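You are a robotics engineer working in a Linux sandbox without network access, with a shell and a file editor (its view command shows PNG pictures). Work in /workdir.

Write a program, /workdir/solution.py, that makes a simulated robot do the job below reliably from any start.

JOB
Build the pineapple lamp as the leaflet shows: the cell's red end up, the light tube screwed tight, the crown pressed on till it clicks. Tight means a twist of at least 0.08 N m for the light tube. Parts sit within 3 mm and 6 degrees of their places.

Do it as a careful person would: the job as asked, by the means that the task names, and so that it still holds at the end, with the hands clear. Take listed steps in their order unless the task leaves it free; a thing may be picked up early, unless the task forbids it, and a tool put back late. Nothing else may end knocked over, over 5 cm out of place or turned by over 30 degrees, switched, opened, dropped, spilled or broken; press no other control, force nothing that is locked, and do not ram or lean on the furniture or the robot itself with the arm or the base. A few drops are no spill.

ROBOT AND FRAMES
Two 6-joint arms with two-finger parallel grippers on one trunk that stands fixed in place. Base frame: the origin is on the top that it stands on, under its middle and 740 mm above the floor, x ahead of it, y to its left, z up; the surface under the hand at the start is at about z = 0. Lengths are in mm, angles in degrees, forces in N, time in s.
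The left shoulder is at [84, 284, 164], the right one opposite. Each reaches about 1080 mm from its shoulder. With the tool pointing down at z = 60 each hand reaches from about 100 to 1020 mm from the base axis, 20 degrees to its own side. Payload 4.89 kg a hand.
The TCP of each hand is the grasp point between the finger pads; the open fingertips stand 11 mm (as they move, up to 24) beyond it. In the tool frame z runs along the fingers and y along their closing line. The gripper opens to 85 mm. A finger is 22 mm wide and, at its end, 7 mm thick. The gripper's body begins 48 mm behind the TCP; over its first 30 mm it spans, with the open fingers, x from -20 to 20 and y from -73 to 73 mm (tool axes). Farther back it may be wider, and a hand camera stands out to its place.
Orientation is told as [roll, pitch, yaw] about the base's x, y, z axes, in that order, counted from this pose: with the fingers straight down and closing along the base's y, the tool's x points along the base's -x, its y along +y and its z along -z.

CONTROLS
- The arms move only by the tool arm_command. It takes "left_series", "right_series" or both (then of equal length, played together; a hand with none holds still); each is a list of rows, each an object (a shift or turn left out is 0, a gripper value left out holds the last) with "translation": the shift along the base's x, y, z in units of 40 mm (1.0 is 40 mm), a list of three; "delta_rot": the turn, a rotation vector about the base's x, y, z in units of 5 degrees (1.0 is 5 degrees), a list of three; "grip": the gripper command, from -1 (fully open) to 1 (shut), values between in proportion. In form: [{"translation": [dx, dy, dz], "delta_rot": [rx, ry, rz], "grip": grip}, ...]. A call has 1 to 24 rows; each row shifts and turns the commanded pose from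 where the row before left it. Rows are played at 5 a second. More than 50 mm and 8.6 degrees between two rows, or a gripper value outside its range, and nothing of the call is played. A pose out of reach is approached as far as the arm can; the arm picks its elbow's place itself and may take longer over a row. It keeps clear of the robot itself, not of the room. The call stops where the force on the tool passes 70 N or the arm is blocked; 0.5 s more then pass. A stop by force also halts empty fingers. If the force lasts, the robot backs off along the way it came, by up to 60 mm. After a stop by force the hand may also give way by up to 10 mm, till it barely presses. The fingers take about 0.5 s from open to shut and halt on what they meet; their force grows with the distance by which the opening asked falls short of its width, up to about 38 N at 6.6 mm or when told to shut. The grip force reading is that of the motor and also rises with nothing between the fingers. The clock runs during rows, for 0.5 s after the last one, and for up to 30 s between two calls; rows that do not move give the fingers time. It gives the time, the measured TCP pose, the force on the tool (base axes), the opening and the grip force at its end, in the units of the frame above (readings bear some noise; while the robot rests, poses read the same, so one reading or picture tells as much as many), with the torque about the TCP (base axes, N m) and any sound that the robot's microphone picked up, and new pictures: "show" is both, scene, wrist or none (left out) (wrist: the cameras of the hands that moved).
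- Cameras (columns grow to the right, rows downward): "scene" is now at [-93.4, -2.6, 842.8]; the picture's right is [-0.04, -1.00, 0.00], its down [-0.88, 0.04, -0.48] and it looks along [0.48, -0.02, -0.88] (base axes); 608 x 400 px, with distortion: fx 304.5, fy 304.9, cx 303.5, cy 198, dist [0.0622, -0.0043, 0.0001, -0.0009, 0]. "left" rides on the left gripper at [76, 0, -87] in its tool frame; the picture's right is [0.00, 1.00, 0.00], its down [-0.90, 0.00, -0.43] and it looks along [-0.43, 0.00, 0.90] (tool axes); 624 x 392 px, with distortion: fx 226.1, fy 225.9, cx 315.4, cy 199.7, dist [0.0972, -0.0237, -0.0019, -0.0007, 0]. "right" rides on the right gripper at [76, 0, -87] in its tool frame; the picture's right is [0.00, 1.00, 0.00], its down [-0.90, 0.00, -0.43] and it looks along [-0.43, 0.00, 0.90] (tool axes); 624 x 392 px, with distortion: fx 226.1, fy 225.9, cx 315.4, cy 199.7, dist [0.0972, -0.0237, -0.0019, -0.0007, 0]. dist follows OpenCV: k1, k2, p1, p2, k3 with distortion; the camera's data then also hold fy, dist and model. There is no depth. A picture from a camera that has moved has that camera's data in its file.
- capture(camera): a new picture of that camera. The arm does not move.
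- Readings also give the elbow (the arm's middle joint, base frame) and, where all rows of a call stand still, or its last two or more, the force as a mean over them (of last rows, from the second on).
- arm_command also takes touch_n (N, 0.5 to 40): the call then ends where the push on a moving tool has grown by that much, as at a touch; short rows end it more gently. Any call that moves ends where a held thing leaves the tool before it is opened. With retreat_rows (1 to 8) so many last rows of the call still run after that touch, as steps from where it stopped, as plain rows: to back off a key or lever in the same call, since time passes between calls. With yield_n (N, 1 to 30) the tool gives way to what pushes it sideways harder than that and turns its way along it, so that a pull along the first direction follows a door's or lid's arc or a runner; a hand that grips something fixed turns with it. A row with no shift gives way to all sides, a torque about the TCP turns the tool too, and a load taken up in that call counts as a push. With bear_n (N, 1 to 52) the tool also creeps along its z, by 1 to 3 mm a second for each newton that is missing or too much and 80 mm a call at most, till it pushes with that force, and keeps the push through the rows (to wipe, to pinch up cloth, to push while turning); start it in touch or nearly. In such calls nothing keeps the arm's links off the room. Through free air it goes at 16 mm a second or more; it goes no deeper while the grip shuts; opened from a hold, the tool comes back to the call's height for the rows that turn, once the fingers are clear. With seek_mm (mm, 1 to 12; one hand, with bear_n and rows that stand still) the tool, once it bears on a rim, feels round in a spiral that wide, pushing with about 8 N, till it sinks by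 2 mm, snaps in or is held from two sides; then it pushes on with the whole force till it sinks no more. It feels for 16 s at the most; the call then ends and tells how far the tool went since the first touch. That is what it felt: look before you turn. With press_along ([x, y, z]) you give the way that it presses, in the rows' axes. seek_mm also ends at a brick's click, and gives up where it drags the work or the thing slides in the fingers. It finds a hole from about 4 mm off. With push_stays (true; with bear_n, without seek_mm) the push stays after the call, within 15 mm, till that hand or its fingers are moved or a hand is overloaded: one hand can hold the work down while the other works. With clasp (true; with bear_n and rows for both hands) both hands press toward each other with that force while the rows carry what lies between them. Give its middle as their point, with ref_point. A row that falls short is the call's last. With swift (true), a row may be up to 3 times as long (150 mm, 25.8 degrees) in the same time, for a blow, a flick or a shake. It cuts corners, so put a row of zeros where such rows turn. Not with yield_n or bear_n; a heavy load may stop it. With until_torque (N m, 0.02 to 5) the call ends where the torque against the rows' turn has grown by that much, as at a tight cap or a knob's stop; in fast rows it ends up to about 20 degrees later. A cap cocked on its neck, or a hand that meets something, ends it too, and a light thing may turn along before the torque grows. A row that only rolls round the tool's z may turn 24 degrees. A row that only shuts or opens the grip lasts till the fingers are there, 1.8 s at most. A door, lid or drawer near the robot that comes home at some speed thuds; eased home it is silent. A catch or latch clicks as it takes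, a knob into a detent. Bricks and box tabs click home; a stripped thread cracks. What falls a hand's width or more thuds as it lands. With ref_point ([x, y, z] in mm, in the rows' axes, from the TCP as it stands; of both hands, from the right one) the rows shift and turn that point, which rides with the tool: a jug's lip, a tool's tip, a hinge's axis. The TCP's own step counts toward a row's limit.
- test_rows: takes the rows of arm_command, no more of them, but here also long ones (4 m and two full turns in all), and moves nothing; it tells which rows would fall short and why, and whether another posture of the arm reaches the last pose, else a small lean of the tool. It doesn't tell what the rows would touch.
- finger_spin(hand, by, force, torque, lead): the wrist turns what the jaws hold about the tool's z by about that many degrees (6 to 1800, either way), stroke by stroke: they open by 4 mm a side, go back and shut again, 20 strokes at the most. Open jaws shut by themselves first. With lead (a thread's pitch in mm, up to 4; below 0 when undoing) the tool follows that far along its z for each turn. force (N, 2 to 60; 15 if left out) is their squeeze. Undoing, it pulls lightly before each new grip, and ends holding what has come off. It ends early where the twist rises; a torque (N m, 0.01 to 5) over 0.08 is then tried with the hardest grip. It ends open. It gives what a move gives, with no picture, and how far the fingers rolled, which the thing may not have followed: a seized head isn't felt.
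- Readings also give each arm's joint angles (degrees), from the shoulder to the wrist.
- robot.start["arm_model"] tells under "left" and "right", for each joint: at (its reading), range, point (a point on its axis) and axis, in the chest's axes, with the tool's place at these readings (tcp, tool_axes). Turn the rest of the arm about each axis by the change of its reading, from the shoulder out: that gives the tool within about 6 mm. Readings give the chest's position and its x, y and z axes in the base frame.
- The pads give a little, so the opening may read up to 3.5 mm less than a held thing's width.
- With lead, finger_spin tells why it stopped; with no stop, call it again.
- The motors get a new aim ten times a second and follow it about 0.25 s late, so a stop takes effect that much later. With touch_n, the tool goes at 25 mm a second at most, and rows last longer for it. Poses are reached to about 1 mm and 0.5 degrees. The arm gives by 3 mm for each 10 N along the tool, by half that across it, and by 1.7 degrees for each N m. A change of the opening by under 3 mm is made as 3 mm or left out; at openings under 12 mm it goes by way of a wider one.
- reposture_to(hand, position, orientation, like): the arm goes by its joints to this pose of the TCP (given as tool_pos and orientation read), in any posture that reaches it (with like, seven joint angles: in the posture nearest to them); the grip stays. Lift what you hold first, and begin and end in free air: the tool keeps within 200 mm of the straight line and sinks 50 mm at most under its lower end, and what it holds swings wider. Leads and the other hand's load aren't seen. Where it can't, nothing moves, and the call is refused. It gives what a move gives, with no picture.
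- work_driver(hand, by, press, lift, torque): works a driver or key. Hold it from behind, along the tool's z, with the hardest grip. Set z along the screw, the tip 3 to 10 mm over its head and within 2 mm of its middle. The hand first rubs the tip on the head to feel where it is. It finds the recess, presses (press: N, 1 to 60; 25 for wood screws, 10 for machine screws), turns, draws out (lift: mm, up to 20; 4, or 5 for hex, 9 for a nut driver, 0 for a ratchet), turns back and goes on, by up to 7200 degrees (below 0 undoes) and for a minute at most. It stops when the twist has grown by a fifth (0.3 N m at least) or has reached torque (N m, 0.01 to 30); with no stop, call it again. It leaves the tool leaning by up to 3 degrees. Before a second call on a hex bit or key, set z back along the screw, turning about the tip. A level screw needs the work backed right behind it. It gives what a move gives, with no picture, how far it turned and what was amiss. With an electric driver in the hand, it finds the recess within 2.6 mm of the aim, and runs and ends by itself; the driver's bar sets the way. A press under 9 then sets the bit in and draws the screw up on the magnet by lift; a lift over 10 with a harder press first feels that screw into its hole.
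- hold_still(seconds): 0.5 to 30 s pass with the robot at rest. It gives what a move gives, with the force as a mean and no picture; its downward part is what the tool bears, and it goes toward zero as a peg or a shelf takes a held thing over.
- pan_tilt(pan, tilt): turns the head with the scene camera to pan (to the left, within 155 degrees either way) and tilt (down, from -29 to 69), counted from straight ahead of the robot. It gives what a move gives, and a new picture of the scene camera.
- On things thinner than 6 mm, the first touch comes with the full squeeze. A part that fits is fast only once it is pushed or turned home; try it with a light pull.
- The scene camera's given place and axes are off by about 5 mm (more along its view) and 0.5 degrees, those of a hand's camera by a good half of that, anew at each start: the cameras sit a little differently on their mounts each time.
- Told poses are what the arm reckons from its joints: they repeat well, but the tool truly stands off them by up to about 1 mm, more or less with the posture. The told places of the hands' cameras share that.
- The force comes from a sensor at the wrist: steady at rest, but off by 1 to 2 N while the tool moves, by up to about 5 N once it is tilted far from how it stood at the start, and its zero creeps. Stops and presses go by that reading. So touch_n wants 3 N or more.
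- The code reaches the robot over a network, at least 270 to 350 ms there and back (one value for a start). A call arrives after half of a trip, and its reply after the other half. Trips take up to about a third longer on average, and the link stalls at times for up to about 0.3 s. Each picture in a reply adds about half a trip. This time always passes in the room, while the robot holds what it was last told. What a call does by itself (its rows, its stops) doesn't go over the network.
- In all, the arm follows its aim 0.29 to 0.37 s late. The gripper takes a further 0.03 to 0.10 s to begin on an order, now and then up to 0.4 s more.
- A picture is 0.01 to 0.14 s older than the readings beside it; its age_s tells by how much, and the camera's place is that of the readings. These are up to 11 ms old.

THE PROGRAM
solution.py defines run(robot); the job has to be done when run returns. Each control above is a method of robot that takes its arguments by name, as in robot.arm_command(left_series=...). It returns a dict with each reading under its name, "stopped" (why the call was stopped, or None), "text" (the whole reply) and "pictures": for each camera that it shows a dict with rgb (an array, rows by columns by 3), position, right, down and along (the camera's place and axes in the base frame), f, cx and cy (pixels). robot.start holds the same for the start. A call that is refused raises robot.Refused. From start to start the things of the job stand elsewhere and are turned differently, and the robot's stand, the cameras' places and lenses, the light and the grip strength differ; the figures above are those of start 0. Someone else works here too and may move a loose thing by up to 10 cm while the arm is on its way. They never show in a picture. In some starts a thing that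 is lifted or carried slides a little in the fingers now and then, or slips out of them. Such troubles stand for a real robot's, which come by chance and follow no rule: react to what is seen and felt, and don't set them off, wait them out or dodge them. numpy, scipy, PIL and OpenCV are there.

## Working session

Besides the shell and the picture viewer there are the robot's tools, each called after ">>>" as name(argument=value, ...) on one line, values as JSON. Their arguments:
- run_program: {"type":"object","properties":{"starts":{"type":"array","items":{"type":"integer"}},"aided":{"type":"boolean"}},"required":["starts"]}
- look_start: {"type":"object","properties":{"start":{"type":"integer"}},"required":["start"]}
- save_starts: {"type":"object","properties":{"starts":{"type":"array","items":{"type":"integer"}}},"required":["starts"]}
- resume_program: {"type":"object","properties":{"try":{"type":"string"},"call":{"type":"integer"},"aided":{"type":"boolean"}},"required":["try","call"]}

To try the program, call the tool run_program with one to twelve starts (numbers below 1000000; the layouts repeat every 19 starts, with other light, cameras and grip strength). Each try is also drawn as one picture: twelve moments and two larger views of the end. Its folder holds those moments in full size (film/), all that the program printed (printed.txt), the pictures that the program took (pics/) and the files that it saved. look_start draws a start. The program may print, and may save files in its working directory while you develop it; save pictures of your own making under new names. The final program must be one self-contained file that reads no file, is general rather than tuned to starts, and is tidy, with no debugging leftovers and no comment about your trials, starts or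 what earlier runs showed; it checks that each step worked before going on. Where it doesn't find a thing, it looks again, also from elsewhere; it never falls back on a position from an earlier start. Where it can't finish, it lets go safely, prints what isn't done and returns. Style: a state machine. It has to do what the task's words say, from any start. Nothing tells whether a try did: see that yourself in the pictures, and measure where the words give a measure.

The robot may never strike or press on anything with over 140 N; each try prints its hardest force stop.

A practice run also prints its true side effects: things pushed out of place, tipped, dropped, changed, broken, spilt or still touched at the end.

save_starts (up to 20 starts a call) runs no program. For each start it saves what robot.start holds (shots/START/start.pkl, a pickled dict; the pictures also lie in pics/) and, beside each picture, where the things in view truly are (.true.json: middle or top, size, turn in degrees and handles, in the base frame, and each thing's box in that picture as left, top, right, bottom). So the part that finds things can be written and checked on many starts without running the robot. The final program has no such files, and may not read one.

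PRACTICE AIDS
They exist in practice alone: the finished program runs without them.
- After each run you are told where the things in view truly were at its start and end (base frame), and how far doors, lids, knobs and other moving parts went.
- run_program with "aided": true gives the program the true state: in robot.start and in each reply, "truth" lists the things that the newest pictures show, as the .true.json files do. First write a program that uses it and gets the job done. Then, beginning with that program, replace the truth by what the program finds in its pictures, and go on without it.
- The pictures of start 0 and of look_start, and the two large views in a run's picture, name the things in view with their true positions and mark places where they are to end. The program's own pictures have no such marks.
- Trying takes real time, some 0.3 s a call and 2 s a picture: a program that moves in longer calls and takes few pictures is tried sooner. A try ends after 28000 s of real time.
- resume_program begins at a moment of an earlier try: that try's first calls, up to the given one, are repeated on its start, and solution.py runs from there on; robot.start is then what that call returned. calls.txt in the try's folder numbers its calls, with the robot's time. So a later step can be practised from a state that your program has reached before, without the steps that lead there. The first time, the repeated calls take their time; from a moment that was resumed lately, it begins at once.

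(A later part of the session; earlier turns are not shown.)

```bash
cd /workdir/dev && cat src/a_head.py src/b_parts.py src/c_body.py
```

```text
"""Builds the pineapple lamp: cell, light tube, three rings, leaf collar and crown.

One arm (the builder) fits every part; the other only fetches what the builder cannot reach.
The head camera maps the table, and the hand cameras locate parts by fitting their outlines.
Lengths are in mm, angles in degrees, forces in N and torques in N m.

A *stance* is a tool pose [x, y, z, yaw, lean]; the fingers' closing line is always level.
A part's *pose* is a 4 x 4 matrix with its origin in the middle of the part's bottom face.
"""
from collections import Counter
from contextlib import suppress
from dataclasses import dataclass
from enum import Enum, auto
from itertools import product

import cv2
import numpy as np
from scipy.ndimage import gaussian_filter1d
from scipy.spatial.distance import cdist
from scipy.spatial.transform import Rotation


class Setback(Exception):
    """A step did not work; the job recovers and tries again."""


class NoWay(Setback):
    """A planned stance cannot be reached; nothing has moved."""


# ------------------------------------------------------------------------------- geometry

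UP = np.array([0.0, 0.0, 1.0])
NO_BALLS = np.zeros((0, 4))
TOOL_DOWN = np.diag([-1.0, 1.0, -1.0])


def dot(a, b):
    return (a * b).sum(-1)


def norm(a):
    return np.sqrt(dot(a, a))


def wrap(angle, period=360.0):
    return (angle + period / 2) % period - period / 2


def heading(vector):
    return np.degrees(np.arctan2(vector[1], vector[0]))


def level(yaw):
    """The level unit vector, or vectors, with the given heading."""
    angle = np.radians(yaw)
    return np.stack([np.cos(angle), np.sin(angle), np.zeros_like(angle)], -1)


def frame(origin=(0, 0, 0), turn=(0, 0, 0)):
    """A pose from its origin and a rotation vector."""
    pose = np.eye(4)
    pose[:3, :3] = Rotation.from_rotvec(np.radians(turn)).as_matrix()
    pose[:3, 3] = origin
    return pose


def nudged(pose, pivot, shift, turn):
    """A pose turned about a point and then shifted."""
    return frame(pivot + shift, turn) @ frame(-pivot) @ pose


def apply(pose, points):
    return np.asarray(points, float) @ pose[:3, :3].T + pose[:3, 3]


def carried(pose, balls):
    """Balls (rows of x, y, z, radius) moved by a pose."""
    return np.c_[apply(pose, balls[:, :3]), balls[:, 3]]


def distance_to(balls, points):
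    """How far each point lies from the nearest of the balls."""
    return (cdist(points, balls[:, :3]) - balls[:, 3]).min(1)


def in_sight(eye, points, balls):
    """For each point, whether the straight line to it from the eye misses all the balls."""
    offsets, lengths = balls[:, :3] - eye, norm(points - eye)[:, None]
    along = (points - eye) / lengths @ offsets.T
    return ~((dot(offsets, offsets) - along ** 2 < balls[:, 3] ** 2) & (along > 0) & (along < lengths)).any(1)


def chain(start, end, radius, count):
    """A row of balls that stands for a rod."""
    return np.c_[np.linspace(start, end, count), np.full(count, radius)]


def circle(radius, height, count=48):
    return radius * level(np.arange(count) * 360 / count) + height * UP


def wreath(radius, height, size, count):
    """A circle of balls that stands for a ring."""
    return np.c_[circle(radius, height, count), np.full(count, size)]


def tool_axes(stances):
    stances = np.atleast_2d(stances)
    return Rotation.from_euler("yz", stances[:, [4, 3]], degrees=True).as_matrix() @ TOOL_DOWN


def tool_pose(stance):
    pose = frame(stance[:3])
    pose[:3, :3] = tool_axes(stance)[0]
    return pose


def stances_at(point, offset, yaws, lean):
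    """The stances, one for each yaw, that bring a point of the tool frame to a world point."""
    stances = np.zeros((len(yaws), 5))
    stances[:, 3], stances[:, 4] = yaws, lean
    stances[:, :3] = point - tool_axes(stances) @ np.asarray(offset, float)
    return stances


def raised(stance, height):
    return stance + np.array([0, 0, height, 0, 0])


def tilt_of(pose):
    return np.degrees(np.arccos(np.clip(pose[2, 2], -1, 1)))


def on_its_side(pose):
    return abs(tilt_of(pose) - 90) < 45


def upright_lean(held):
    """The lean that stands a part upright, from its pose in the tool frame."""
    return np.degrees(np.arctan2(held[0, 2], -held[2, 2]))


# ---------------------------------------------------------------------------------- parts

@dataclass(eq=False)
class Piece:
    """A convex piece of a part in one colour."""
    colour: str
    points: np.ndarray


def turned(colour, *profile):
    """A piece of revolution from (radius, height) pairs."""
    return Piece(colour, np.vstack([circle(radius, height) for radius, height in profile]))


def leaves(count, phase, root, tip, radii):
    """A whorl of spindle leaves from a (radius, height) root to such a tip, with evenly spaced radii."""
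    out, up = np.subtract(tip, root)
    spindle = turned("green", *zip(radii, np.linspace(0, np.hypot(out, up), len(radii)))).points[::6]
    leaf = apply(frame([root[0], 0, root[1]], [0, heading([up, out]), 0]), spindle)
    return [Piece("green", apply(frame(turn=UP * (phase + 360 * k / count)), leaf)) for k in range(count)]


@dataclass(eq=False)
class Part:
    name: str
    pieces: list
    balls: np.ndarray       # its bulk, for clearances and lines of sight
    width: float = 0        # between the pads
    hold: float = 0         # height on its axis at which the pads take it
    reach: float = 0        # how far the fingertips pass that point
    leans: tuple = (0, 0)   # least and most lean of the tool with which it can be fitted
    mouth: float = 0        # height of its bottom as it meets the lamp
    seat: float = 0         # height of its bottom in the finished lamp
    bore: float = 0         # radius of the hole through its first piece
    whorl: float = 0        # angle after which its outer leaves repeat
    tilts: tuple = (0,)     # at which it can rest on the table

    def __post_init__(self):
        self.points = np.vstack([piece.points for piece in self.pieces])
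        self.height = self.points[:, 2].max()
        self.radius = norm(self.points[:, :2]).max()
        self.gape = 2 * self.radius + 14    # opening with which the fingers pass it

    def middle(self, pose):
        return apply(pose, UP * self.height / 2)

    def floor(self, pose):
        return apply(pose, self.points)[:, 2].min()

    def resting(self, tilt):
        """Its pose on the table at a tilt, with its middle over the origin."""
        pose = frame(turn=[tilt, 0, 0])
        return frame(-np.r_[self.middle(pose)[:2], self.floor(pose)]) @ pose

    def spins(self, pose):
        """The pose turned about the part's own axis, as far as that changes its look."""
        return [pose @ frame(turn=UP * self.whorl * k / 5) for k in range(10 if self.whorl else 1)]


FOOT = Part("lamp foot",
            [turned("wood", (45, 0), (46, 20), (42, 24))],
            np.vstack([wreath(34, 13, 14, 12), [0, 0, 17, 20]]))
CELL = Part("cell",
            [turned("blue", (9, 0), (9, 40)), turned("red", (8.7, 40), (8.7, 48))],
            chain([0, 0, 8], [0, 0, 43], 11, 4),
            width=18, hold=42, reach=12, mouth=33, seat=8, tilts=(0, 90, 180))
TUBE = Part("light tube",
            [turned("brass", (14.7, 0), (14.7, 12)), turned("white", (15, 12), (15, 68.5), (11.5, 72)),
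             turned("brass", (3.5, 72), (3.5, 93.5))],
            np.vstack([chain([0, 0, 12], [0, 0, 60], 18, 4), chain([0, 0, 80], [0, 0, 90], 6, 2)]),
            width=30, hold=55, reach=14, mouth=58, seat=24, tilts=(90, 0))
ORANGE = Part("orange ring",
              [turned("orange", (19.4, 0), (24.3, 5), (27.5, 12), (28, 19), (26, 24))],
              wreath(15, 13, 15, 7),
              width=53.5, hold=19, reach=11, leans=(35, 45), mouth=118, seat=24, bore=16.2, tilts=(0, 180, 90))
YELLOW = Part("yellow ring",
              [turned("yellow", (26.3, 0), (28.8, 5), (29, 12), (28.8, 19), (26.3, 24))],
              wreath(16, 12, 15, 7),
              width=56, hold=13, reach=8, leans=(0, 35), mouth=118, seat=48, bore=16.2, tilts=(0, 90))
GREEN = Part("green ring",
             [turned("lime", (25.7, 0), (27.7, 5), (27, 12), (24.2, 19), (19.3, 24))],
             wreath(15, 11, 15, 7),
             width=54, hold=8, reach=6, mouth=118, seat=72, bore=16.2, tilts=(0, 180, 90))
COLLAR = Part("leaf collar",
              [turned("green", (19.5, 0), (19.5, 10)), *leaves(8, 0, (15, 6), (27.5, 17.6), (2, 3.8, 3.3, 0.9))],
              np.vstack([wreath(22, 12, 11, 8), [0, 0, 0, 13]]),
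              width=57, hold=17, reach=11, mouth=118, seat=96, bore=5, whorl=45, tilts=(0, 180))
CROWN = Part("leaf crown",
             [turned("green", (11.7, 0), (11.7, 22), (10, 28)),
              *leaves(6, 0, (5.3, 24), (18.8, 51.3), (2.5, 3.6, 2.9, 0.4)),
              *leaves(3, 30, (2, 28), (7, 59.5), (1.5, 3.2, 3, 1))],
             np.vstack([chain([0, 0, 9], [0, 0, 24], 14, 2), wreath(12, 46, 10, 6), [0, 0, 52, 10]]),
             width=24, hold=17, reach=8, leans=(45, 55), mouth=118, seat=107, whorl=60, tilts=(84, 0))
ORDER = (CELL, TUBE, ORANGE, YELLOW, GREEN, COLLAR, CROWN)
PARTS = (FOOT, *ORDER)

# The leaflet's origin is the middle of its bottom edge; it leans back along its x.
LEAFLET = Part("leaflet",
               [Piece("white", np.array([[135 * up, y, 265 * up] for up in np.linspace(0, 1, 7)
                                         for y in np.linspace(-210, 210, 9)]))],
               NO_BALLS)


# ------------------------------------------------------------------------ the robot's body

SHOULDER = np.array([60.0, -420.0, 164.0])      # of the right arm; the left is its mirror image
UPPER_ARM, FOREARM, WRIST_OFFSET, WRIST_LINK, HAND = 425.0, 392.0, 134.0, 100.0, 242.0
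JOINT_LOW = np.array([-165, -90, 12, -62, 18, -170])
JOINT_HIGH = np.array([165, 108, 161, 268, 162, 170])
FULL_OPENING = 85.0
BODY_MARGIN, MAST_MARGIN = 20.0, -6.0           # where the controller begins to refuse a pose
MAST = np.vstack([chain([-8, 0, 100], [-160, 0, 800], 22, 30), chain([45, 0, 90], [-100, 0, 90], 27, 8),
                  [-10, 0, 20, 53]])


def fingertip(opening):
    """How far the fingertips stand beyond the TCP."""
    return np.sqrt(57.15 ** 2 - (opening / 2 - 5.3) ** 2) - 32.7


def finger_balls(opening):
    gap, tip = opening / 2, fingertip(opening)
    quarter = np.array([[7.5, gap + 3.5, tip - 3.5, 4], [4, gap + 7, tip - 12, 7.5],
                        [4, gap + 7, tip - 22, 7.5], [4, gap + 7, tip - 32, 7.5],
                        [10, gap + 9, tip - 46, 9], [8, gap + 23, tip - 49, 10],
                        [7, 42 + opening / 4, -52, 12], [8, 55 + opening / 12, -70 - opening / 8, 13]])
    return np.vstack([quarter * [x, y, 1, 1] for x in (-1, 1) for y in (-1, 1)])


def hand_balls(opening):
    """The gripper, its camera and the last wrist link, in the tool frame."""
    return np.vstack([finger_balls(opening), chain([0, -28, -70], [0, 28, -70], 22, 3),
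                      [82, 0, -99, 24], [52, 0, -116, 12], chain([0, 0, -120], [0, 0, -260], 42, 5)])


def mirror(side):
    return np.array([1.0, -1.0 if side == "left" else 1.0, 1.0])


def parked(side):
    """The stance, swung outward and back, in which an arm is out of the way and of the view."""
    sign = mirror(side)[1]
    return np.array([-190, -770 * sign, 380, -140 * sign, 0])


def aside(side):
    """A stance that frees most of the head camera's view but keeps a held part low over the table."""
    return np.array([300, -380 * mirror(side)[1], 160, 0, 0])


def drawn_in(side, stance):
    """The stance moved so near to the shoulder that the arm can swing round without meeting a wall."""
    shoulder = (SHOULDER * mirror(side))[:2]
    return np.r_[shoulder + (stance[:2] - shoulder) * 380 / norm(stance[:2] - shoulder), stance[2:]]


def overlook(side, lean):
    """A stance high over the table, from which the hand camera can stand in for the head's."""
    sign = mirror(side)[1]
    return np.array([230, -150 * sign, 400, 15 * sign, lean])


def posture(side, stances):
    """Joint angles at each stance, and the balls of the arm's inner and outer links there."""
    stances = np.atleast_2d(stances)
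    axes, flip = tool_axes(stances), mirror(side)
    tool_x, tool_z = axes[:, :, 0] * flip, axes[:, :, 2] * flip
    wrist = stances[:, :3] * flip - HAND * tool_z - SHOULDER
    swing = np.radians(heading(wrist.T)) - np.arcsin(np.minimum(1, WRIST_OFFSET / norm(wrist[:, :2])))
    out = level(np.degrees(swing))
    inward = np.cross(UP, out)
    link = np.cross(tool_z, inward)
    link /= np.maximum(norm(link), 1e-6)[:, None]
    knee = wrist - WRIST_LINK * link
    far, high = dot(knee, out), knee[:, 2]
    bend = np.arccos(np.clip((far ** 2 + high ** 2 - UPPER_ARM ** 2 - FOREARM ** 2)
                             / (2 * UPPER_ARM * FOREARM), -1, 1))
    lift = np.arctan2(far, high) - np.arctan2(FOREARM * np.sin(bend), UPPER_ARM + FOREARM * np.cos(bend))
    joints = np.degrees(np.stack([
        swing, lift, bend, lift + bend + np.arctan2(link[:, 2], dot(link, out)),
        np.arccos(np.clip(dot(tool_z, inward), -1, 1)),
        np.arctan2(dot(np.cross(tool_x, link), tool_z), -dot(link, tool_x))], 1))
    upper = UPPER_ARM * (np.sin(lift)[:, None] * out + np.cos(lift)[:, None] * UP)

    def rods(*spans):
        return np.concatenate([
            np.dstack([(np.linspace(start, end, count, axis=1) + SHOULDER) * flip,
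                       np.full((len(stances), count), radius)])
            for start, end, radius, count in spans], 1)

    inner = rods((0 * out - 110 * UP, 0 * out + 20 * UP, 66, 4), (40 * inward, 158 * inward, 62, 4),
                 (138 * inward + 0.12 * upper, 138 * inward + 0.9 * upper, 54, 8))
    outer = rods((upper + 20 * inward, upper + 140 * inward, 66, 3),
                 (upper + 7 * inward, knee - 127 * inward, 42, 9),
                 (knee - 147 * inward, knee, 43, 5), (knee + 35 * link, wrist + 10 * link, 44, 3))
    return joints, inner, outer


def arm_balls(side, stance, opening):
    _, inner, outer = posture(side, stance)
    return np.vstack([inner[0], outer[0], carried(tool_pose(stance), hand_balls(opening))])


def unwound(side, stances):
    """The stances with the whole turns added to their yaws that match the last joint's angle."""
    stances = np.array(stances, float, ndmin=2)
    joints = posture(side, stances)[0]
    natural = (joints[:, 0] - joints[:, 5]) * mirror(side)[1]
    stances[:, 3] = natural + wrap(stances[:, 3] - natural)
    return stances


# ---------------------------------------------------------------------------- room to move

STANCE_SCALE = np.array([1, 1, 1, 1.5, 4])      # about how far the hand sweeps for each unit
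TRAVEL_HEIGHT = 56.0                            # over every loose part
TRAVEL_ROOM = 14.0
BACK_ROW, BACK_ROW_HEIGHT = 100.0, 85.0         # other things stand from so far behind the leaflet's edge


def span(a, b):
    return norm((a - b) * STANCE_SCALE)


def between(a, b, spacing=10.0):
    return np.linspace(a, b, int(span(a, b) / spacing) + 2)


def swing(side, start, goal):
    """Waypoints between two stances on an arc round the shoulder."""
    flip = mirror(side)
    ends = [stance[:3] * flip - SHOULDER for stance in (start, goal)]
    count = int(abs(heading(ends[1]) - heading(ends[0])) / 50) + 3
    way = np.linspace(start, goal, count)
    radii = np.maximum(np.linspace(*(norm(end[:2]) for end in ends), count), 340)
    way[:, :2] = ((SHOULDER + radii[:, None] * level(np.linspace(*map(heading, ends), count))) * flip)[:, :2]
    return list(way[1:-1])


class Space:
    """The room that one arm has, with a given opening and load, while the other is parked."""

    def __init__(self, side, opening, things, leaflet, load=NO_BALLS):
        other = "left" if side == "right" else "right"
        self.side = side
        self.tool = np.vstack([hand_balls(opening), load])
        self.obstacles = np.vstack([things, MAST + [0, 0, 0, MAST_MARGIN],
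                                    arm_balls(other, parked(other), FULL_OPENING) + [0, 0, 0, BODY_MARGIN]])
        self.to_leaflet = np.linalg.inv(leaflet)
        self.back_row, self.wall = leaflet[0, 3] + BACK_ROW, leaflet[0, 3] + 200

    def measure(self, stances):
        """For each stance, the room around the arm and the height of its lowest point."""
        stances = np.atleast_2d(stances)
        joints, inner, outer = posture(self.side, stances)
        tool = stances[:, None, :3] + self.tool[:, :3] @ tool_axes(stances).transpose(0, 2, 1)
        centres = np.concatenate([outer[..., :3], tool], 1)
        radii = np.r_[outer[0, :, 3], self.tool[:, 3]]
        x, y, z = np.moveaxis(apply(self.to_leaflet, centres), -1, 0)
        gaps = np.min([np.max([0.454 * z - 0.891 * x, np.abs(y) - 210, z - 265], 0) - 8,
                       np.maximum(self.back_row - centres[..., 0], centres[..., 2] - BACK_ROW_HEIGHT),
                       self.wall - centres[..., 0],
                       np.where(radii > 20, centres[..., 2], np.inf),
                       [distance_to(self.obstacles, points) for points in centres]], 0)
        past_forearm = np.s_[:, 12:]
        own = [distance_to(links, points) for links, points in zip(inner, centres[past_forearm])]
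        gaps[past_forearm] = np.minimum(gaps[past_forearm], np.array(own) - BODY_MARGIN)
        off_base_axis = norm(outer[:, -1, :2] - inner[:, 0, :2]) > 1.5 * WRIST_OFFSET
        in_range = off_base_axis & ((joints > JOINT_LOW) & (joints < JOINT_HIGH)).all(1)
        return np.where(in_range, (gaps - radii).min(1), -np.inf), (centres[..., 2] - radii).min(1)

    def room(self, stances, lifts=(0,)):
        """The least room of each stance and of those that lie by the lifts above it."""
        stances = np.atleast_2d(stances)
        least = np.full(len(stances), np.inf)
        for lift in lifts:
            left = least > 0
            if left.any():
                least[left] = np.minimum(least[left], self.measure(raised(stances[left], lift))[0])
        return least

    def route(self, start, goal):
        """Waypoints from one stance to another, or None. The way may be tight near a tight end."""
        rooms, heights = self.measure([start, goal])
        floor = min(TRAVEL_HEIGHT, heights.min() - 1)

        def free(*stops):
            for a, b in zip(stops, stops[1:]):
                way = between(a, b)
                room, height = self.measure(way)
                wanted = np.minimum(rooms[0] + 0.1 * span(way, start), rooms[1] + 0.1 * span(way, goal))
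                if (room < np.minimum(TRAVEL_ROOM, wanted - 2)).any() or (height < floor).any():
                    return False
            return True

        if free(start, goal):
            return [goal]
        for extra, detour in product((0, 40, 90, 160), ([], swing(self.side, start, goal))):
            top = max(start[2], goal[2]) + extra
            way = [*(raised(stop, top - stop[2]) for stop in (start, *detour, goal)), goal]
            if free(start, *way):
                return straightened([start, *way], free)
        way = grow_trees(start, goal, free)
        return way and straightened(way, free)


def grow_trees(start, goal, free):
    """Joins two stances by growing a random tree from each."""
    dice = np.random.default_rng(0)
    low = np.minimum(np.minimum(start, goal), [60, -200, 120, start[3] - 90, -30])
    high = np.maximum(np.maximum(start, goal), [480, 200, 400, start[3] + 90, 30])
    trees = [[[start]], [[goal]]]
    for turn in range(500):
        tree, other = trees[turn % 2], trees[1 - turn % 2]
        target = dice.uniform(low, high)
        branch = min(tree, key=lambda way: span(way[-1], target))
        node = branch[-1] + (target - branch[-1]) * min(1, dice.uniform(40, 250) / span(branch[-1], target))
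        if free(branch[-1], node):
            tree.append(branch + [node])
            meeting = min(other, key=lambda way: span(way[-1], node))
            if free(node, meeting[-1]):
                way = tree[-1] + meeting[::-1]
                return way[::-1] if turn % 2 else way
    return None


def straightened(way, free):
    """The waypoints after the first, without those that a straight move can skip."""
    kept, at = [], 0
    while at < len(way) - 1:
        at = next(k for k in range(len(way) - 1, at, -1) if k == at + 1 or free(way[at], way[k]))
        kept.append(way[at])
    return kept
```

```bash
cd /workdir/dev && cat src/d_arm.py src/g_plan.py; cat t_moved.py ed.py
```

```text
# --------------------------------------------------------------------------- moving an arm

MOST_ROWS = 24
GIVE = 0.3      # how far the arm gives for each newton


class Arm:
    """Turns stances into rows and keeps track of the commanded pose."""

    def __init__(self, robot, side):
        self.robot, self.side = robot, side
        self.reply = robot.start
        self.aim = self.pose
        self.mount = np.eye(4)      # correction of the hand camera's told pose
        self.calibrated = False
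        self.clicked = False        # whether a snap was heard since the fingers last moved

    def reading(self, name):
        return np.array(self.reply[f"{self.side}_{name}"], float)

    @property
    def pose(self):
        pose = frame(self.reading("tool_pos"))
        turn = Rotation.from_euler("xyz", self.reading("orientation"), degrees=True)
        pose[:3, :3] = turn.as_matrix() @ TOOL_DOWN
        return pose

    @property
    def stance(self):
        """The commanded pose as a stance."""
        yaw = heading(self.aim[:3, 1]) - 90
        lean = np.degrees(np.arctan2(self.aim[2, 0], -self.aim[2, 2]))
        return unwound(self.side, [*self.aim[:3, 3], yaw, lean])[0]

    @property
    def opening(self):
        return float(self.reading("opening"))

    @property
    def push(self):
        return self.reading("contact_force")[2]

    @property
    def twist(self):
        return self.reading("ft_torque")[2]

    def rows_along(self, way, step, turn, rest):
        """Pairs of a row and the commanded pose after it, straight from stance to stance."""
        rows, start, before = [], self.stance, self.aim
        for stance in way:
            change = stance - start
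            count = int(max(norm(change[:3]) / step, norm(change[3:]) / turn)) + 1
            for pose in map(tool_pose, np.linspace(start, stance, count + 1)[1:]):
                spin = Rotation.from_matrix(pose[:3, :3] @ before[:3, :3].T).as_rotvec(degrees=True)
                shift = pose[:3, 3] - before[:3, 3]
                rows.append(({"translation": (shift / 40).tolist(), "delta_rot": (spin / 5).tolist()}, pose))
                before = pose
            rows += [({}, before)] * rest
            start = stance
        return rows

    def play(self, rows, **options):
        """Plays rows; tells whether a touch or torque asked for in the options ended them."""
        for first in range(0, len(rows), MOST_ROWS):
            series, poses = zip(*rows[first:first + MOST_ROWS])
            start, end = self.aim[:3, 3], poses[-1][:3, 3]
            self.reply = self.robot.arm_command(**{f"{self.side}_series": list(series)}, **options)
            self.clicked |= any(word in str(self.reply.get("heard")) for word in ("snap", "click"))
            why = self.reply["stopped"] or ("out of reach" in self.reply["text"] and "out of reach")
            if not why:
                self.aim = poses[-1]
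                continue
            self.aim = self.pose
            if "on the row's line" in why and norm(end - start) > 0:
                way = (end - start) / norm(end - start)
                self.aim = min(poses, key=lambda pose: norm(pose[:3, 3] - self.pose[:3, 3])).copy()
                self.aim[:3, 3] = start + way * dot(self.pose[:3, 3] - start, way)
            if "asked" not in why:
                raise Setback(f"the {self.side} arm stopped: {why}")
            return True
        return False

    def move(self, *way, step=46.0, turn=8.2, rest=1, **options):
        return self.play(self.rows_along(way, step, turn, rest), **options)

    def can_move(self, *way):
        """Asks the controller whether it would get along a way."""
        stretch = max(1, len(self.rows_along(way, 20, 8, 0)) / (MOST_ROWS - len(way)))
        rows = [row for row, _ in self.rows_along(way, 20 * stretch, 8 * stretch, 0)]
        return "fall short" not in self.robot.test_rows(**{f"{self.side}_series": rows})["text"]

    def feel(self, stance, step=3.0):
        """Moves gently toward a stance; tells whether something was touched on the way."""
        return self.move(stance, step=step, touch_n=5)

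    def bearing(self, force):
        """The stance at which the hand would press down with a given force."""
        return raised(self.stance, (self.push - force) * GIVE)

    def grip(self, opening):
        self.clicked = False
        if abs(opening - self.opening) > 1:
            self.play([({"grip": 1 - 2 * min(opening, FULL_OPENING) / FULL_OPENING}, self.aim)])

    def rest(self, rows=3):
        self.play([({}, self.aim)] * rows)

    def trim(self):
        """In free air, keeps the commanded pose on record within the arm's play of the measured one."""
        pose, self.aim = self.pose, self.aim.copy()
        self.aim[:3, 3] = pose[:3, 3] + np.clip(self.aim[:3, 3] - pose[:3, 3], -0.7, 0.7)
        off = Rotation.from_matrix(self.aim[:3, :3] @ pose[:3, :3].T).as_rotvec(degrees=True)
        self.aim[:3, :3] = frame(turn=np.clip(off, -0.15, 0.15))[:3, :3] @ pose[:3, :3]


# -------------------------------------------------------------------------------- planning

YAWS = np.arange(0.0, 360.0, 15.0)
LEANS = (0, 45, -45, 35, -35, 20, -20, 55)
PUT_LEANS = (-48, 58)   # least and most with which the hand can set a part on the table
HOVER = 66.0            # over a grasp or a place on the table
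OVER_MOUTH = 14.0       # between a held part and the top of the lamp
RUN_UP, PUSH = 18.0, 45.0   # before the fingers meet a part that they push, and after
LEAST_ROOM, GOOD_ROOM, AMPLE_ROOM = 1.0, 10.0, 24.0
WORK_MIDDLE = np.array([310.0, 0.0, 0.0])   # where both arms have the most freedom


class Purpose(Enum):
    FIT = auto()        # put the part on the lamp
    TURN = auto()       # tip it toward upright and set it down
    SHIFT = auto()      # set it down where it is easier to take


def pinched(held):
    """A part's pose in the tool frame once the closing pads have centred and squared it."""
    on_pads = held[:3, 3] - held[:3, 2] * dot(held[:3, 3], held[:3, 2])
    axis = held[:3, 2] * [1, 0, 1]
    turn = Rotation.align_vectors([axis / norm(axis)], [held[:3, 2]])[0].as_rotvec(degrees=True)
    return nudged(held, on_pads, on_pads * [0, -1, 0], turn)


class Grasp:
    def __init__(self, arm, purpose, stance, pose):
        self.arm, self.purpose, self.stance = arm, purpose, stance
        self.held = np.linalg.inv(tool_pose(stance)) @ pose         # the part's pose in the tool frame
        self.tilt = wrap(upright_lean(self.held) - stance[4])       # of the part as it is taken
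        self.end_tilt = self.tilt                                   # and as it is put down
        if purpose is not Purpose.SHIFT:                            # upside down, it goes on its side first
            self.end_tilt = 0 if abs(self.tilt) < 135 else -90

    @property
    def end_lean(self):
        return wrap(upright_lean(self.held) - self.end_tilt)

    @property
    def askew(self):
        """Whether the closing fingers would swivel the part."""
        return abs(self.held[1, 2]) > 0.2

    def suits(self, part, slack=3):
        if self.purpose is Purpose.SHIFT or self.askew:
            return self.purpose is Purpose.SHIFT
        if self.purpose is Purpose.FIT:
            return self.end_tilt == 0 and part.leans[0] - slack < self.end_lean < part.leans[1] + slack
        return abs(self.tilt) > 45 and PUT_LEANS[0] < self.end_lean < PUT_LEANS[1]


def grasp_stances(part, pose, lean):
    """The stances with a given lean in which the pads close across a resting part's axis."""
    if on_its_side(pose):
        yaws = heading(pose[:3, 2]) + np.array([0, 180, -25, 25, 155, 205])
    else:
        yaws = heading(pose[:3, 1]) + np.arange(0, 360, part.whorl) if part.whorl else YAWS
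    point, angle = apply(pose, UP * part.hold), np.radians(abs(lean))
    finger_corner = part.reach * np.cos(angle) + 11 * np.sin(angle)
    point[2] = max(point[2], part.floor(pose) + finger_corner + 2.5)
    return stances_at(point, UP * (fingertip(part.width) - part.reach), yaws, lean)


def over_lamp(part, seated):
    return raised(seated, part.mouth - part.seat + OVER_MOUTH)


def stood_back(stance):
    """The stance moved so far that the held part does not hide what lies below it."""
    return stance + np.r_[(35 + stance[4]) * level(stance[3]), 0, 0]


class Planner:
    """Chooses stances for looking, grasping, setting down and fitting."""

    def __init__(self, arms, table):
        self.arms, self.table = arms, table     # the builder comes first
        self.refused = []                       # stances that the controller would not take

    def space(self, arm, opening, without=(), load=NO_BALLS):
        return Space(arm.side, opening, self.table.balls(without), self.table.leaflet, load)

    def ranked(self, space, stances, lifts=(0,), least=LEAST_ROOM):
        """Pairs of merit and stance for the stances that have room, the best first."""
        if len(stances) == 0:
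            return []
        stances = unwound(space.side, stances)
        room = space.room(stances, lifts)
        for side, stance in self.refused:
            if side == space.side:
                room[span(stances * [1, 1, 0, 1, 1], stance * [1, 1, 0, 1, 1]) < 20] = 0
        merit = (np.minimum(room, AMPLE_ROOM) - 0.03 * np.abs(posture(space.side, stances)[0][:, 5])
                 - 0.1 * np.abs(stances[:, 4]))
        return [(merit[k], stances[k]) for k in np.argsort(-merit) if room[k] > least]

    def lookouts(self, arm, point, lean=0, distance=100):
        """Stances from which the hand camera has a free view of a point."""
        stances = stances_at(point, UP * distance, YAWS, lean)
        space = self.space(arm, FULL_OPENING)
        stances = stances[space.measure(stances)[1] > TRAVEL_HEIGHT]
        return [stance for _, stance in self.ranked(space, stances, least=GOOD_ROOM)]

    def seatings(self, arm, part, held):
        """Stances that hold a part in its place in the lamp."""
        seat = self.table.poses[FOOT][:3, 3] + UP * part.seat
        space = self.space(arm, part.gape, (part, *self.table.lamp))
        stances = stances_at(seat, held[:3, 3], YAWS, upright_lean(held))
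        lifts = np.linspace(0, part.mouth - part.seat + HOVER, 4)
        return [stance for _, stance in self.ranked(space, stances, lifts)
                if space.room(stood_back(over_lamp(part, stance)))[0] > LEAST_ROOM]

    def ways_to_fit(self, arm, part):
        held = np.linalg.inv(tool_pose(grasp_stances(part, np.eye(4), part.leans[0])[0]))
        return len(self.seatings(arm, part, held))

    def choose_builder(self):
        """Puts first the arm that has the most ways to fit the part for which it has the fewest."""
        def merit(arm):
            ways = [self.ways_to_fit(arm, part) for part in ORDER if part not in self.table.lamp]
            return min(ways) + np.mean(ways) - len(YAWS) * (ways[0] == 0)
        self.arms.sort(key=merit, reverse=True)

    def grasps(self, part, pose, purpose, least):
        """The grasps of a resting part that serve a purpose, the best first."""
        found = []
        stances = np.vstack([grasp_stances(part, pose, lean) for lean in LEANS])
        stances = stances[[Grasp(None, purpose, stance, pose).suits(part) for stance in stances]]
        for arm in self.arms[:1] if purpose is Purpose.FIT else self.arms:
            space = self.space(arm, part.gape, (part,))
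            for merit, stance in self.ranked(space, stances, (0, HOVER / 2, HOVER), least):
                grasp = Grasp(arm, purpose, stance, pose)
                found.append((merit + 8 * (arm is self.arms[0]) - 20 * grasp.askew, grasp))
        return [grasp for _, grasp in sorted(found, key=lambda pair: -pair[0])]

    def before_leaflet(self, points):
        return -apply(np.linalg.inv(self.table.leaflet), points)[:, 0]

    def free_spots(self, part):
        """Spots on the table with room for a part, the handiest first."""
        spots = WORK_MIDDLE + np.array([[x, y, 0] for x in range(-120, 161, 40) for y in range(-240, 241, 40)])
        room = np.minimum(distance_to(self.table.balls((part,)) * [1, 1, 0, 1], spots), self.before_leaflet(spots))
        room -= max(part.radius, part.height / 2)
        merit = np.minimum(room, 50) - 0.15 * norm(spots - WORK_MIDDLE)
        return [spots[k] for k in np.argsort(-merit) if room[k] > 8]

    def put_stance(self, part, grasp):
        """A stance that sets the part down nearer to being fitted than it was, or None."""
        space = self.space(grasp.arm, part.gape, (part,))
        for spot in self.free_spots(part)[:20]:
            stances = stances_at(spot, part.middle(grasp.held), YAWS[::2], np.clip(grasp.end_lean, *PUT_LEANS))
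            tool = tool_pose(stances[0])
            fingers = carried(tool, finger_balls(part.width))
            stances = raised(stances, -min(part.floor(tool @ grasp.held), *(fingers[:, 2] - fingers[:, 3])))
            for _, stance in self.ranked(space, stances, (0, HOVER), GOOD_ROOM):
                if any(self.grasps(part, tool_pose(stance) @ grasp.held, purpose, GOOD_ROOM + 6)
                       for purpose in (Purpose.FIT, Purpose.TURN)):
                    return stance
        return None

    def choose_grasp(self, part):
        """The most direct way to get a part onto the lamp, or None. A tight one comes last."""
        for least, purpose in product((GOOD_ROOM, LEAST_ROOM), Purpose):
            for grasp in self.grasps(part, self.table.poses[part], purpose, least)[:4]:
                if (self.seatings(grasp.arm, part, grasp.held) if purpose is Purpose.FIT
                        else self.put_stance(part, grasp) is not None):
                    return grasp
        return None

    def choose_push(self, part):
        """An arm and the two stances between which its shut fingers push a part into the open."""
        pose, others = self.table.poses[part], np.vstack([self.table.balls((part,)), MAST])
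        middle, balls = part.middle(pose) * [1, 1, 0], carried(pose, part.balls)

        def merit(way):
            places = [balls[:, :3] + share * PUSH * way for share in (0.3, 1)]
            rooms = [(np.minimum(distance_to(others, place), self.before_leaflet(place)) - balls[:, 3]).min()
                     for place in places]
            return 5 * min(rooms[0], 0) + min(rooms[1], AMPLE_ROOM) - 0.1 * norm(middle + PUSH * way - WORK_MIDDLE)

        for way, lean, arm in product(sorted(level(YAWS), key=merit, reverse=True)[:12], (0, 35), self.arms):
            behind = dot(middle - apply(pose, part.points), way).max() + RUN_UP
            tips = middle - behind * way + UP * (4 + 11 * np.sin(np.radians(lean)))
            starts = stances_at(tips, UP * fingertip(0), heading(way) + YAWS[::3], lean)
            for _, start in self.ranked(self.space(arm, 0), starts, (0, HOVER / 2, HOVER)):
                end = start + np.r_[(RUN_UP + PUSH) * way, 0, 0]
                if self.space(arm, 0, (part,)).room(between(start, end)).min() > -2:
                    return arm, start, end
        self.refused.clear()
        raise Setback(f"there is no room to take the {part.name} or to push it free")

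    def grasp_on_lamp(self, part):
        arm, pose = self.arms[0], self.table.poses[part]
        space = self.space(arm, part.gape, (part, *self.table.lamp))
        for _, stance in self.ranked(space, grasp_stances(part, pose, part.leans[0]), (0, HOVER, 2 * HOVER)):
            return Grasp(arm, Purpose.FIT, stance, pose)
        raise Setback(f"there is no room to take hold of the {part.name} again")

    def stroke(self, arm):
        """The least and the most yaw through which the hand can spin where it stands."""
        space = self.space(arm, TUBE.gape, (TUBE, *self.table.lamp))
        ends = []
        for sign in (-1, 1):
            stances = arm.stance + np.outer(sign * np.arange(0, 145, 5), [0, 0, 0, 1, 0])
            room = space.room(stances)
            ends.append(stances[np.cumprod(room >= min(room[0], TRAVEL_ROOM)).sum() - 1, 3])
        return ends


exec(open('/workdir/dev/data.py').read())
LOG[0]=open('/dev/null','w')
from multiprocessing import Pool
class R: pass
LAY={s:layouts.layout(globals(),s) for s in range(19)}
BASES=np.array([[60,-420,0,85],[60,420,0,85],[0,0,0,55.]])
def scatter(rng,L,leaf,p,far,tumble):
    for _ in range(200):
        rest=p.resting(rng.choice(p.tilts)) if tumble else frame(-p.middle(L[p])*[1,1,0])@L[p]
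        spot=p.middle(L[p])*[1,1,0]+rng.uniform(*far)*level(rng.uniform(0,360)); T=frame(spot,UP*(rng.uniform(0,360) if tumble else 0))@rest
        b=carried(T,p.balls); others=np.vstack([BASES,*(carried(L[q],q.balls) for q in L if q is not p)])
        if (distance_to(others,b[:,:3])-b[:,3]).min()>(-3 if tumble else 10) and (apply(np.linalg.inv(leaf),b[:,:3])[:,0]+b[:,3]).max()<0: return T
    return L[p]
def one(a):
    s,k,mode=a; rng=np.random.default_rng(1000*s+k)
    r=R(); r.start=pickle.load(open(f'/workdir/shots/{s}/start.pkl','rb'))
    job=Job(r); L=dict(LAY[s]); leaf=job.table.leaflet=L.pop(LEAFLET); job.table.poses=L; P=job.planner
    P.choose_builder(); note=''
    if mode=='foot':
        L[FOOT]=scatter(rng,L,leaf,FOOT,(50,100),False); note=f'foot {L[FOOT][:2,3].round()}'
        if 'rechoose' in sys.argv: P.choose_builder()
    if mode=='ring':
        for p in(ORANGE,YELLOW,GREEN):
            if p in L: L[p]=scatter(rng,L,leaf,p,(50,100),False)
    for p in ORDER:
        if p not in L: job.table.lamp.append(p); continue
        if mode=='drop': L[p]=scatter(rng,L,leaf,p,(0,120),True)
        ch=''
        try:
            for _ in range(6):
                g=P.choose_grasp(p)
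                if g is None:
                    ch+='N'; a,s0,s1=P.choose_push(p); L[p]=frame((s1-s0)[:3]*PUSH/(PUSH+RUN_UP))@L[p]; print('nudge',s,k,p.name,s0.round(),s1.round()); continue
                ch+=g.purpose.name[0]
                if g.purpose is Purpose.FIT: break
                st=P.put_stance(p,g); g.held=pinched(g.held); L[p]=tool_pose(st)@g.held
            else: return f'{s} {k} LOOP {p.name} {ch} {note} {job.arms[0].side}'
        except Setback: return f'{s} {k} NONE {show(p,L[p])} {ch} {note} leaflet {leaf[:2,3].round()} gap {(distance_to(job.table.balls((p,)),carried(L[p],p.balls)[:,:3])-p.balls[:,3]).min():.0f}'
        job.table.join(p)
if __name__=='__main__':
    A=[(s,k,sys.argv[1]) for s in range(19) for k in range(int(sys.argv[2]))]
    with Pool(2) as P: O=[o for o in P.map(one,A,1) if o]
    print(len(O),'of',len(A)); print('\n'.join(O))
import glob
def path(f): return f if '/' in f else glob.glob('/workdir/dev/src/'+f+'_*.py')[0]
def sub(f,a,b):
    f=path(f); s=open(f).read(); assert a in s,(f,a); open(f,'w').write(s.replace(a,b))
def cut(f,a,b,new):
    f=path(f); s=open(f).read(); i=s.index(a); j=s.index(b,i) if b else len(s); open(f,'w').write(s[:i]+new+s[j:])
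```

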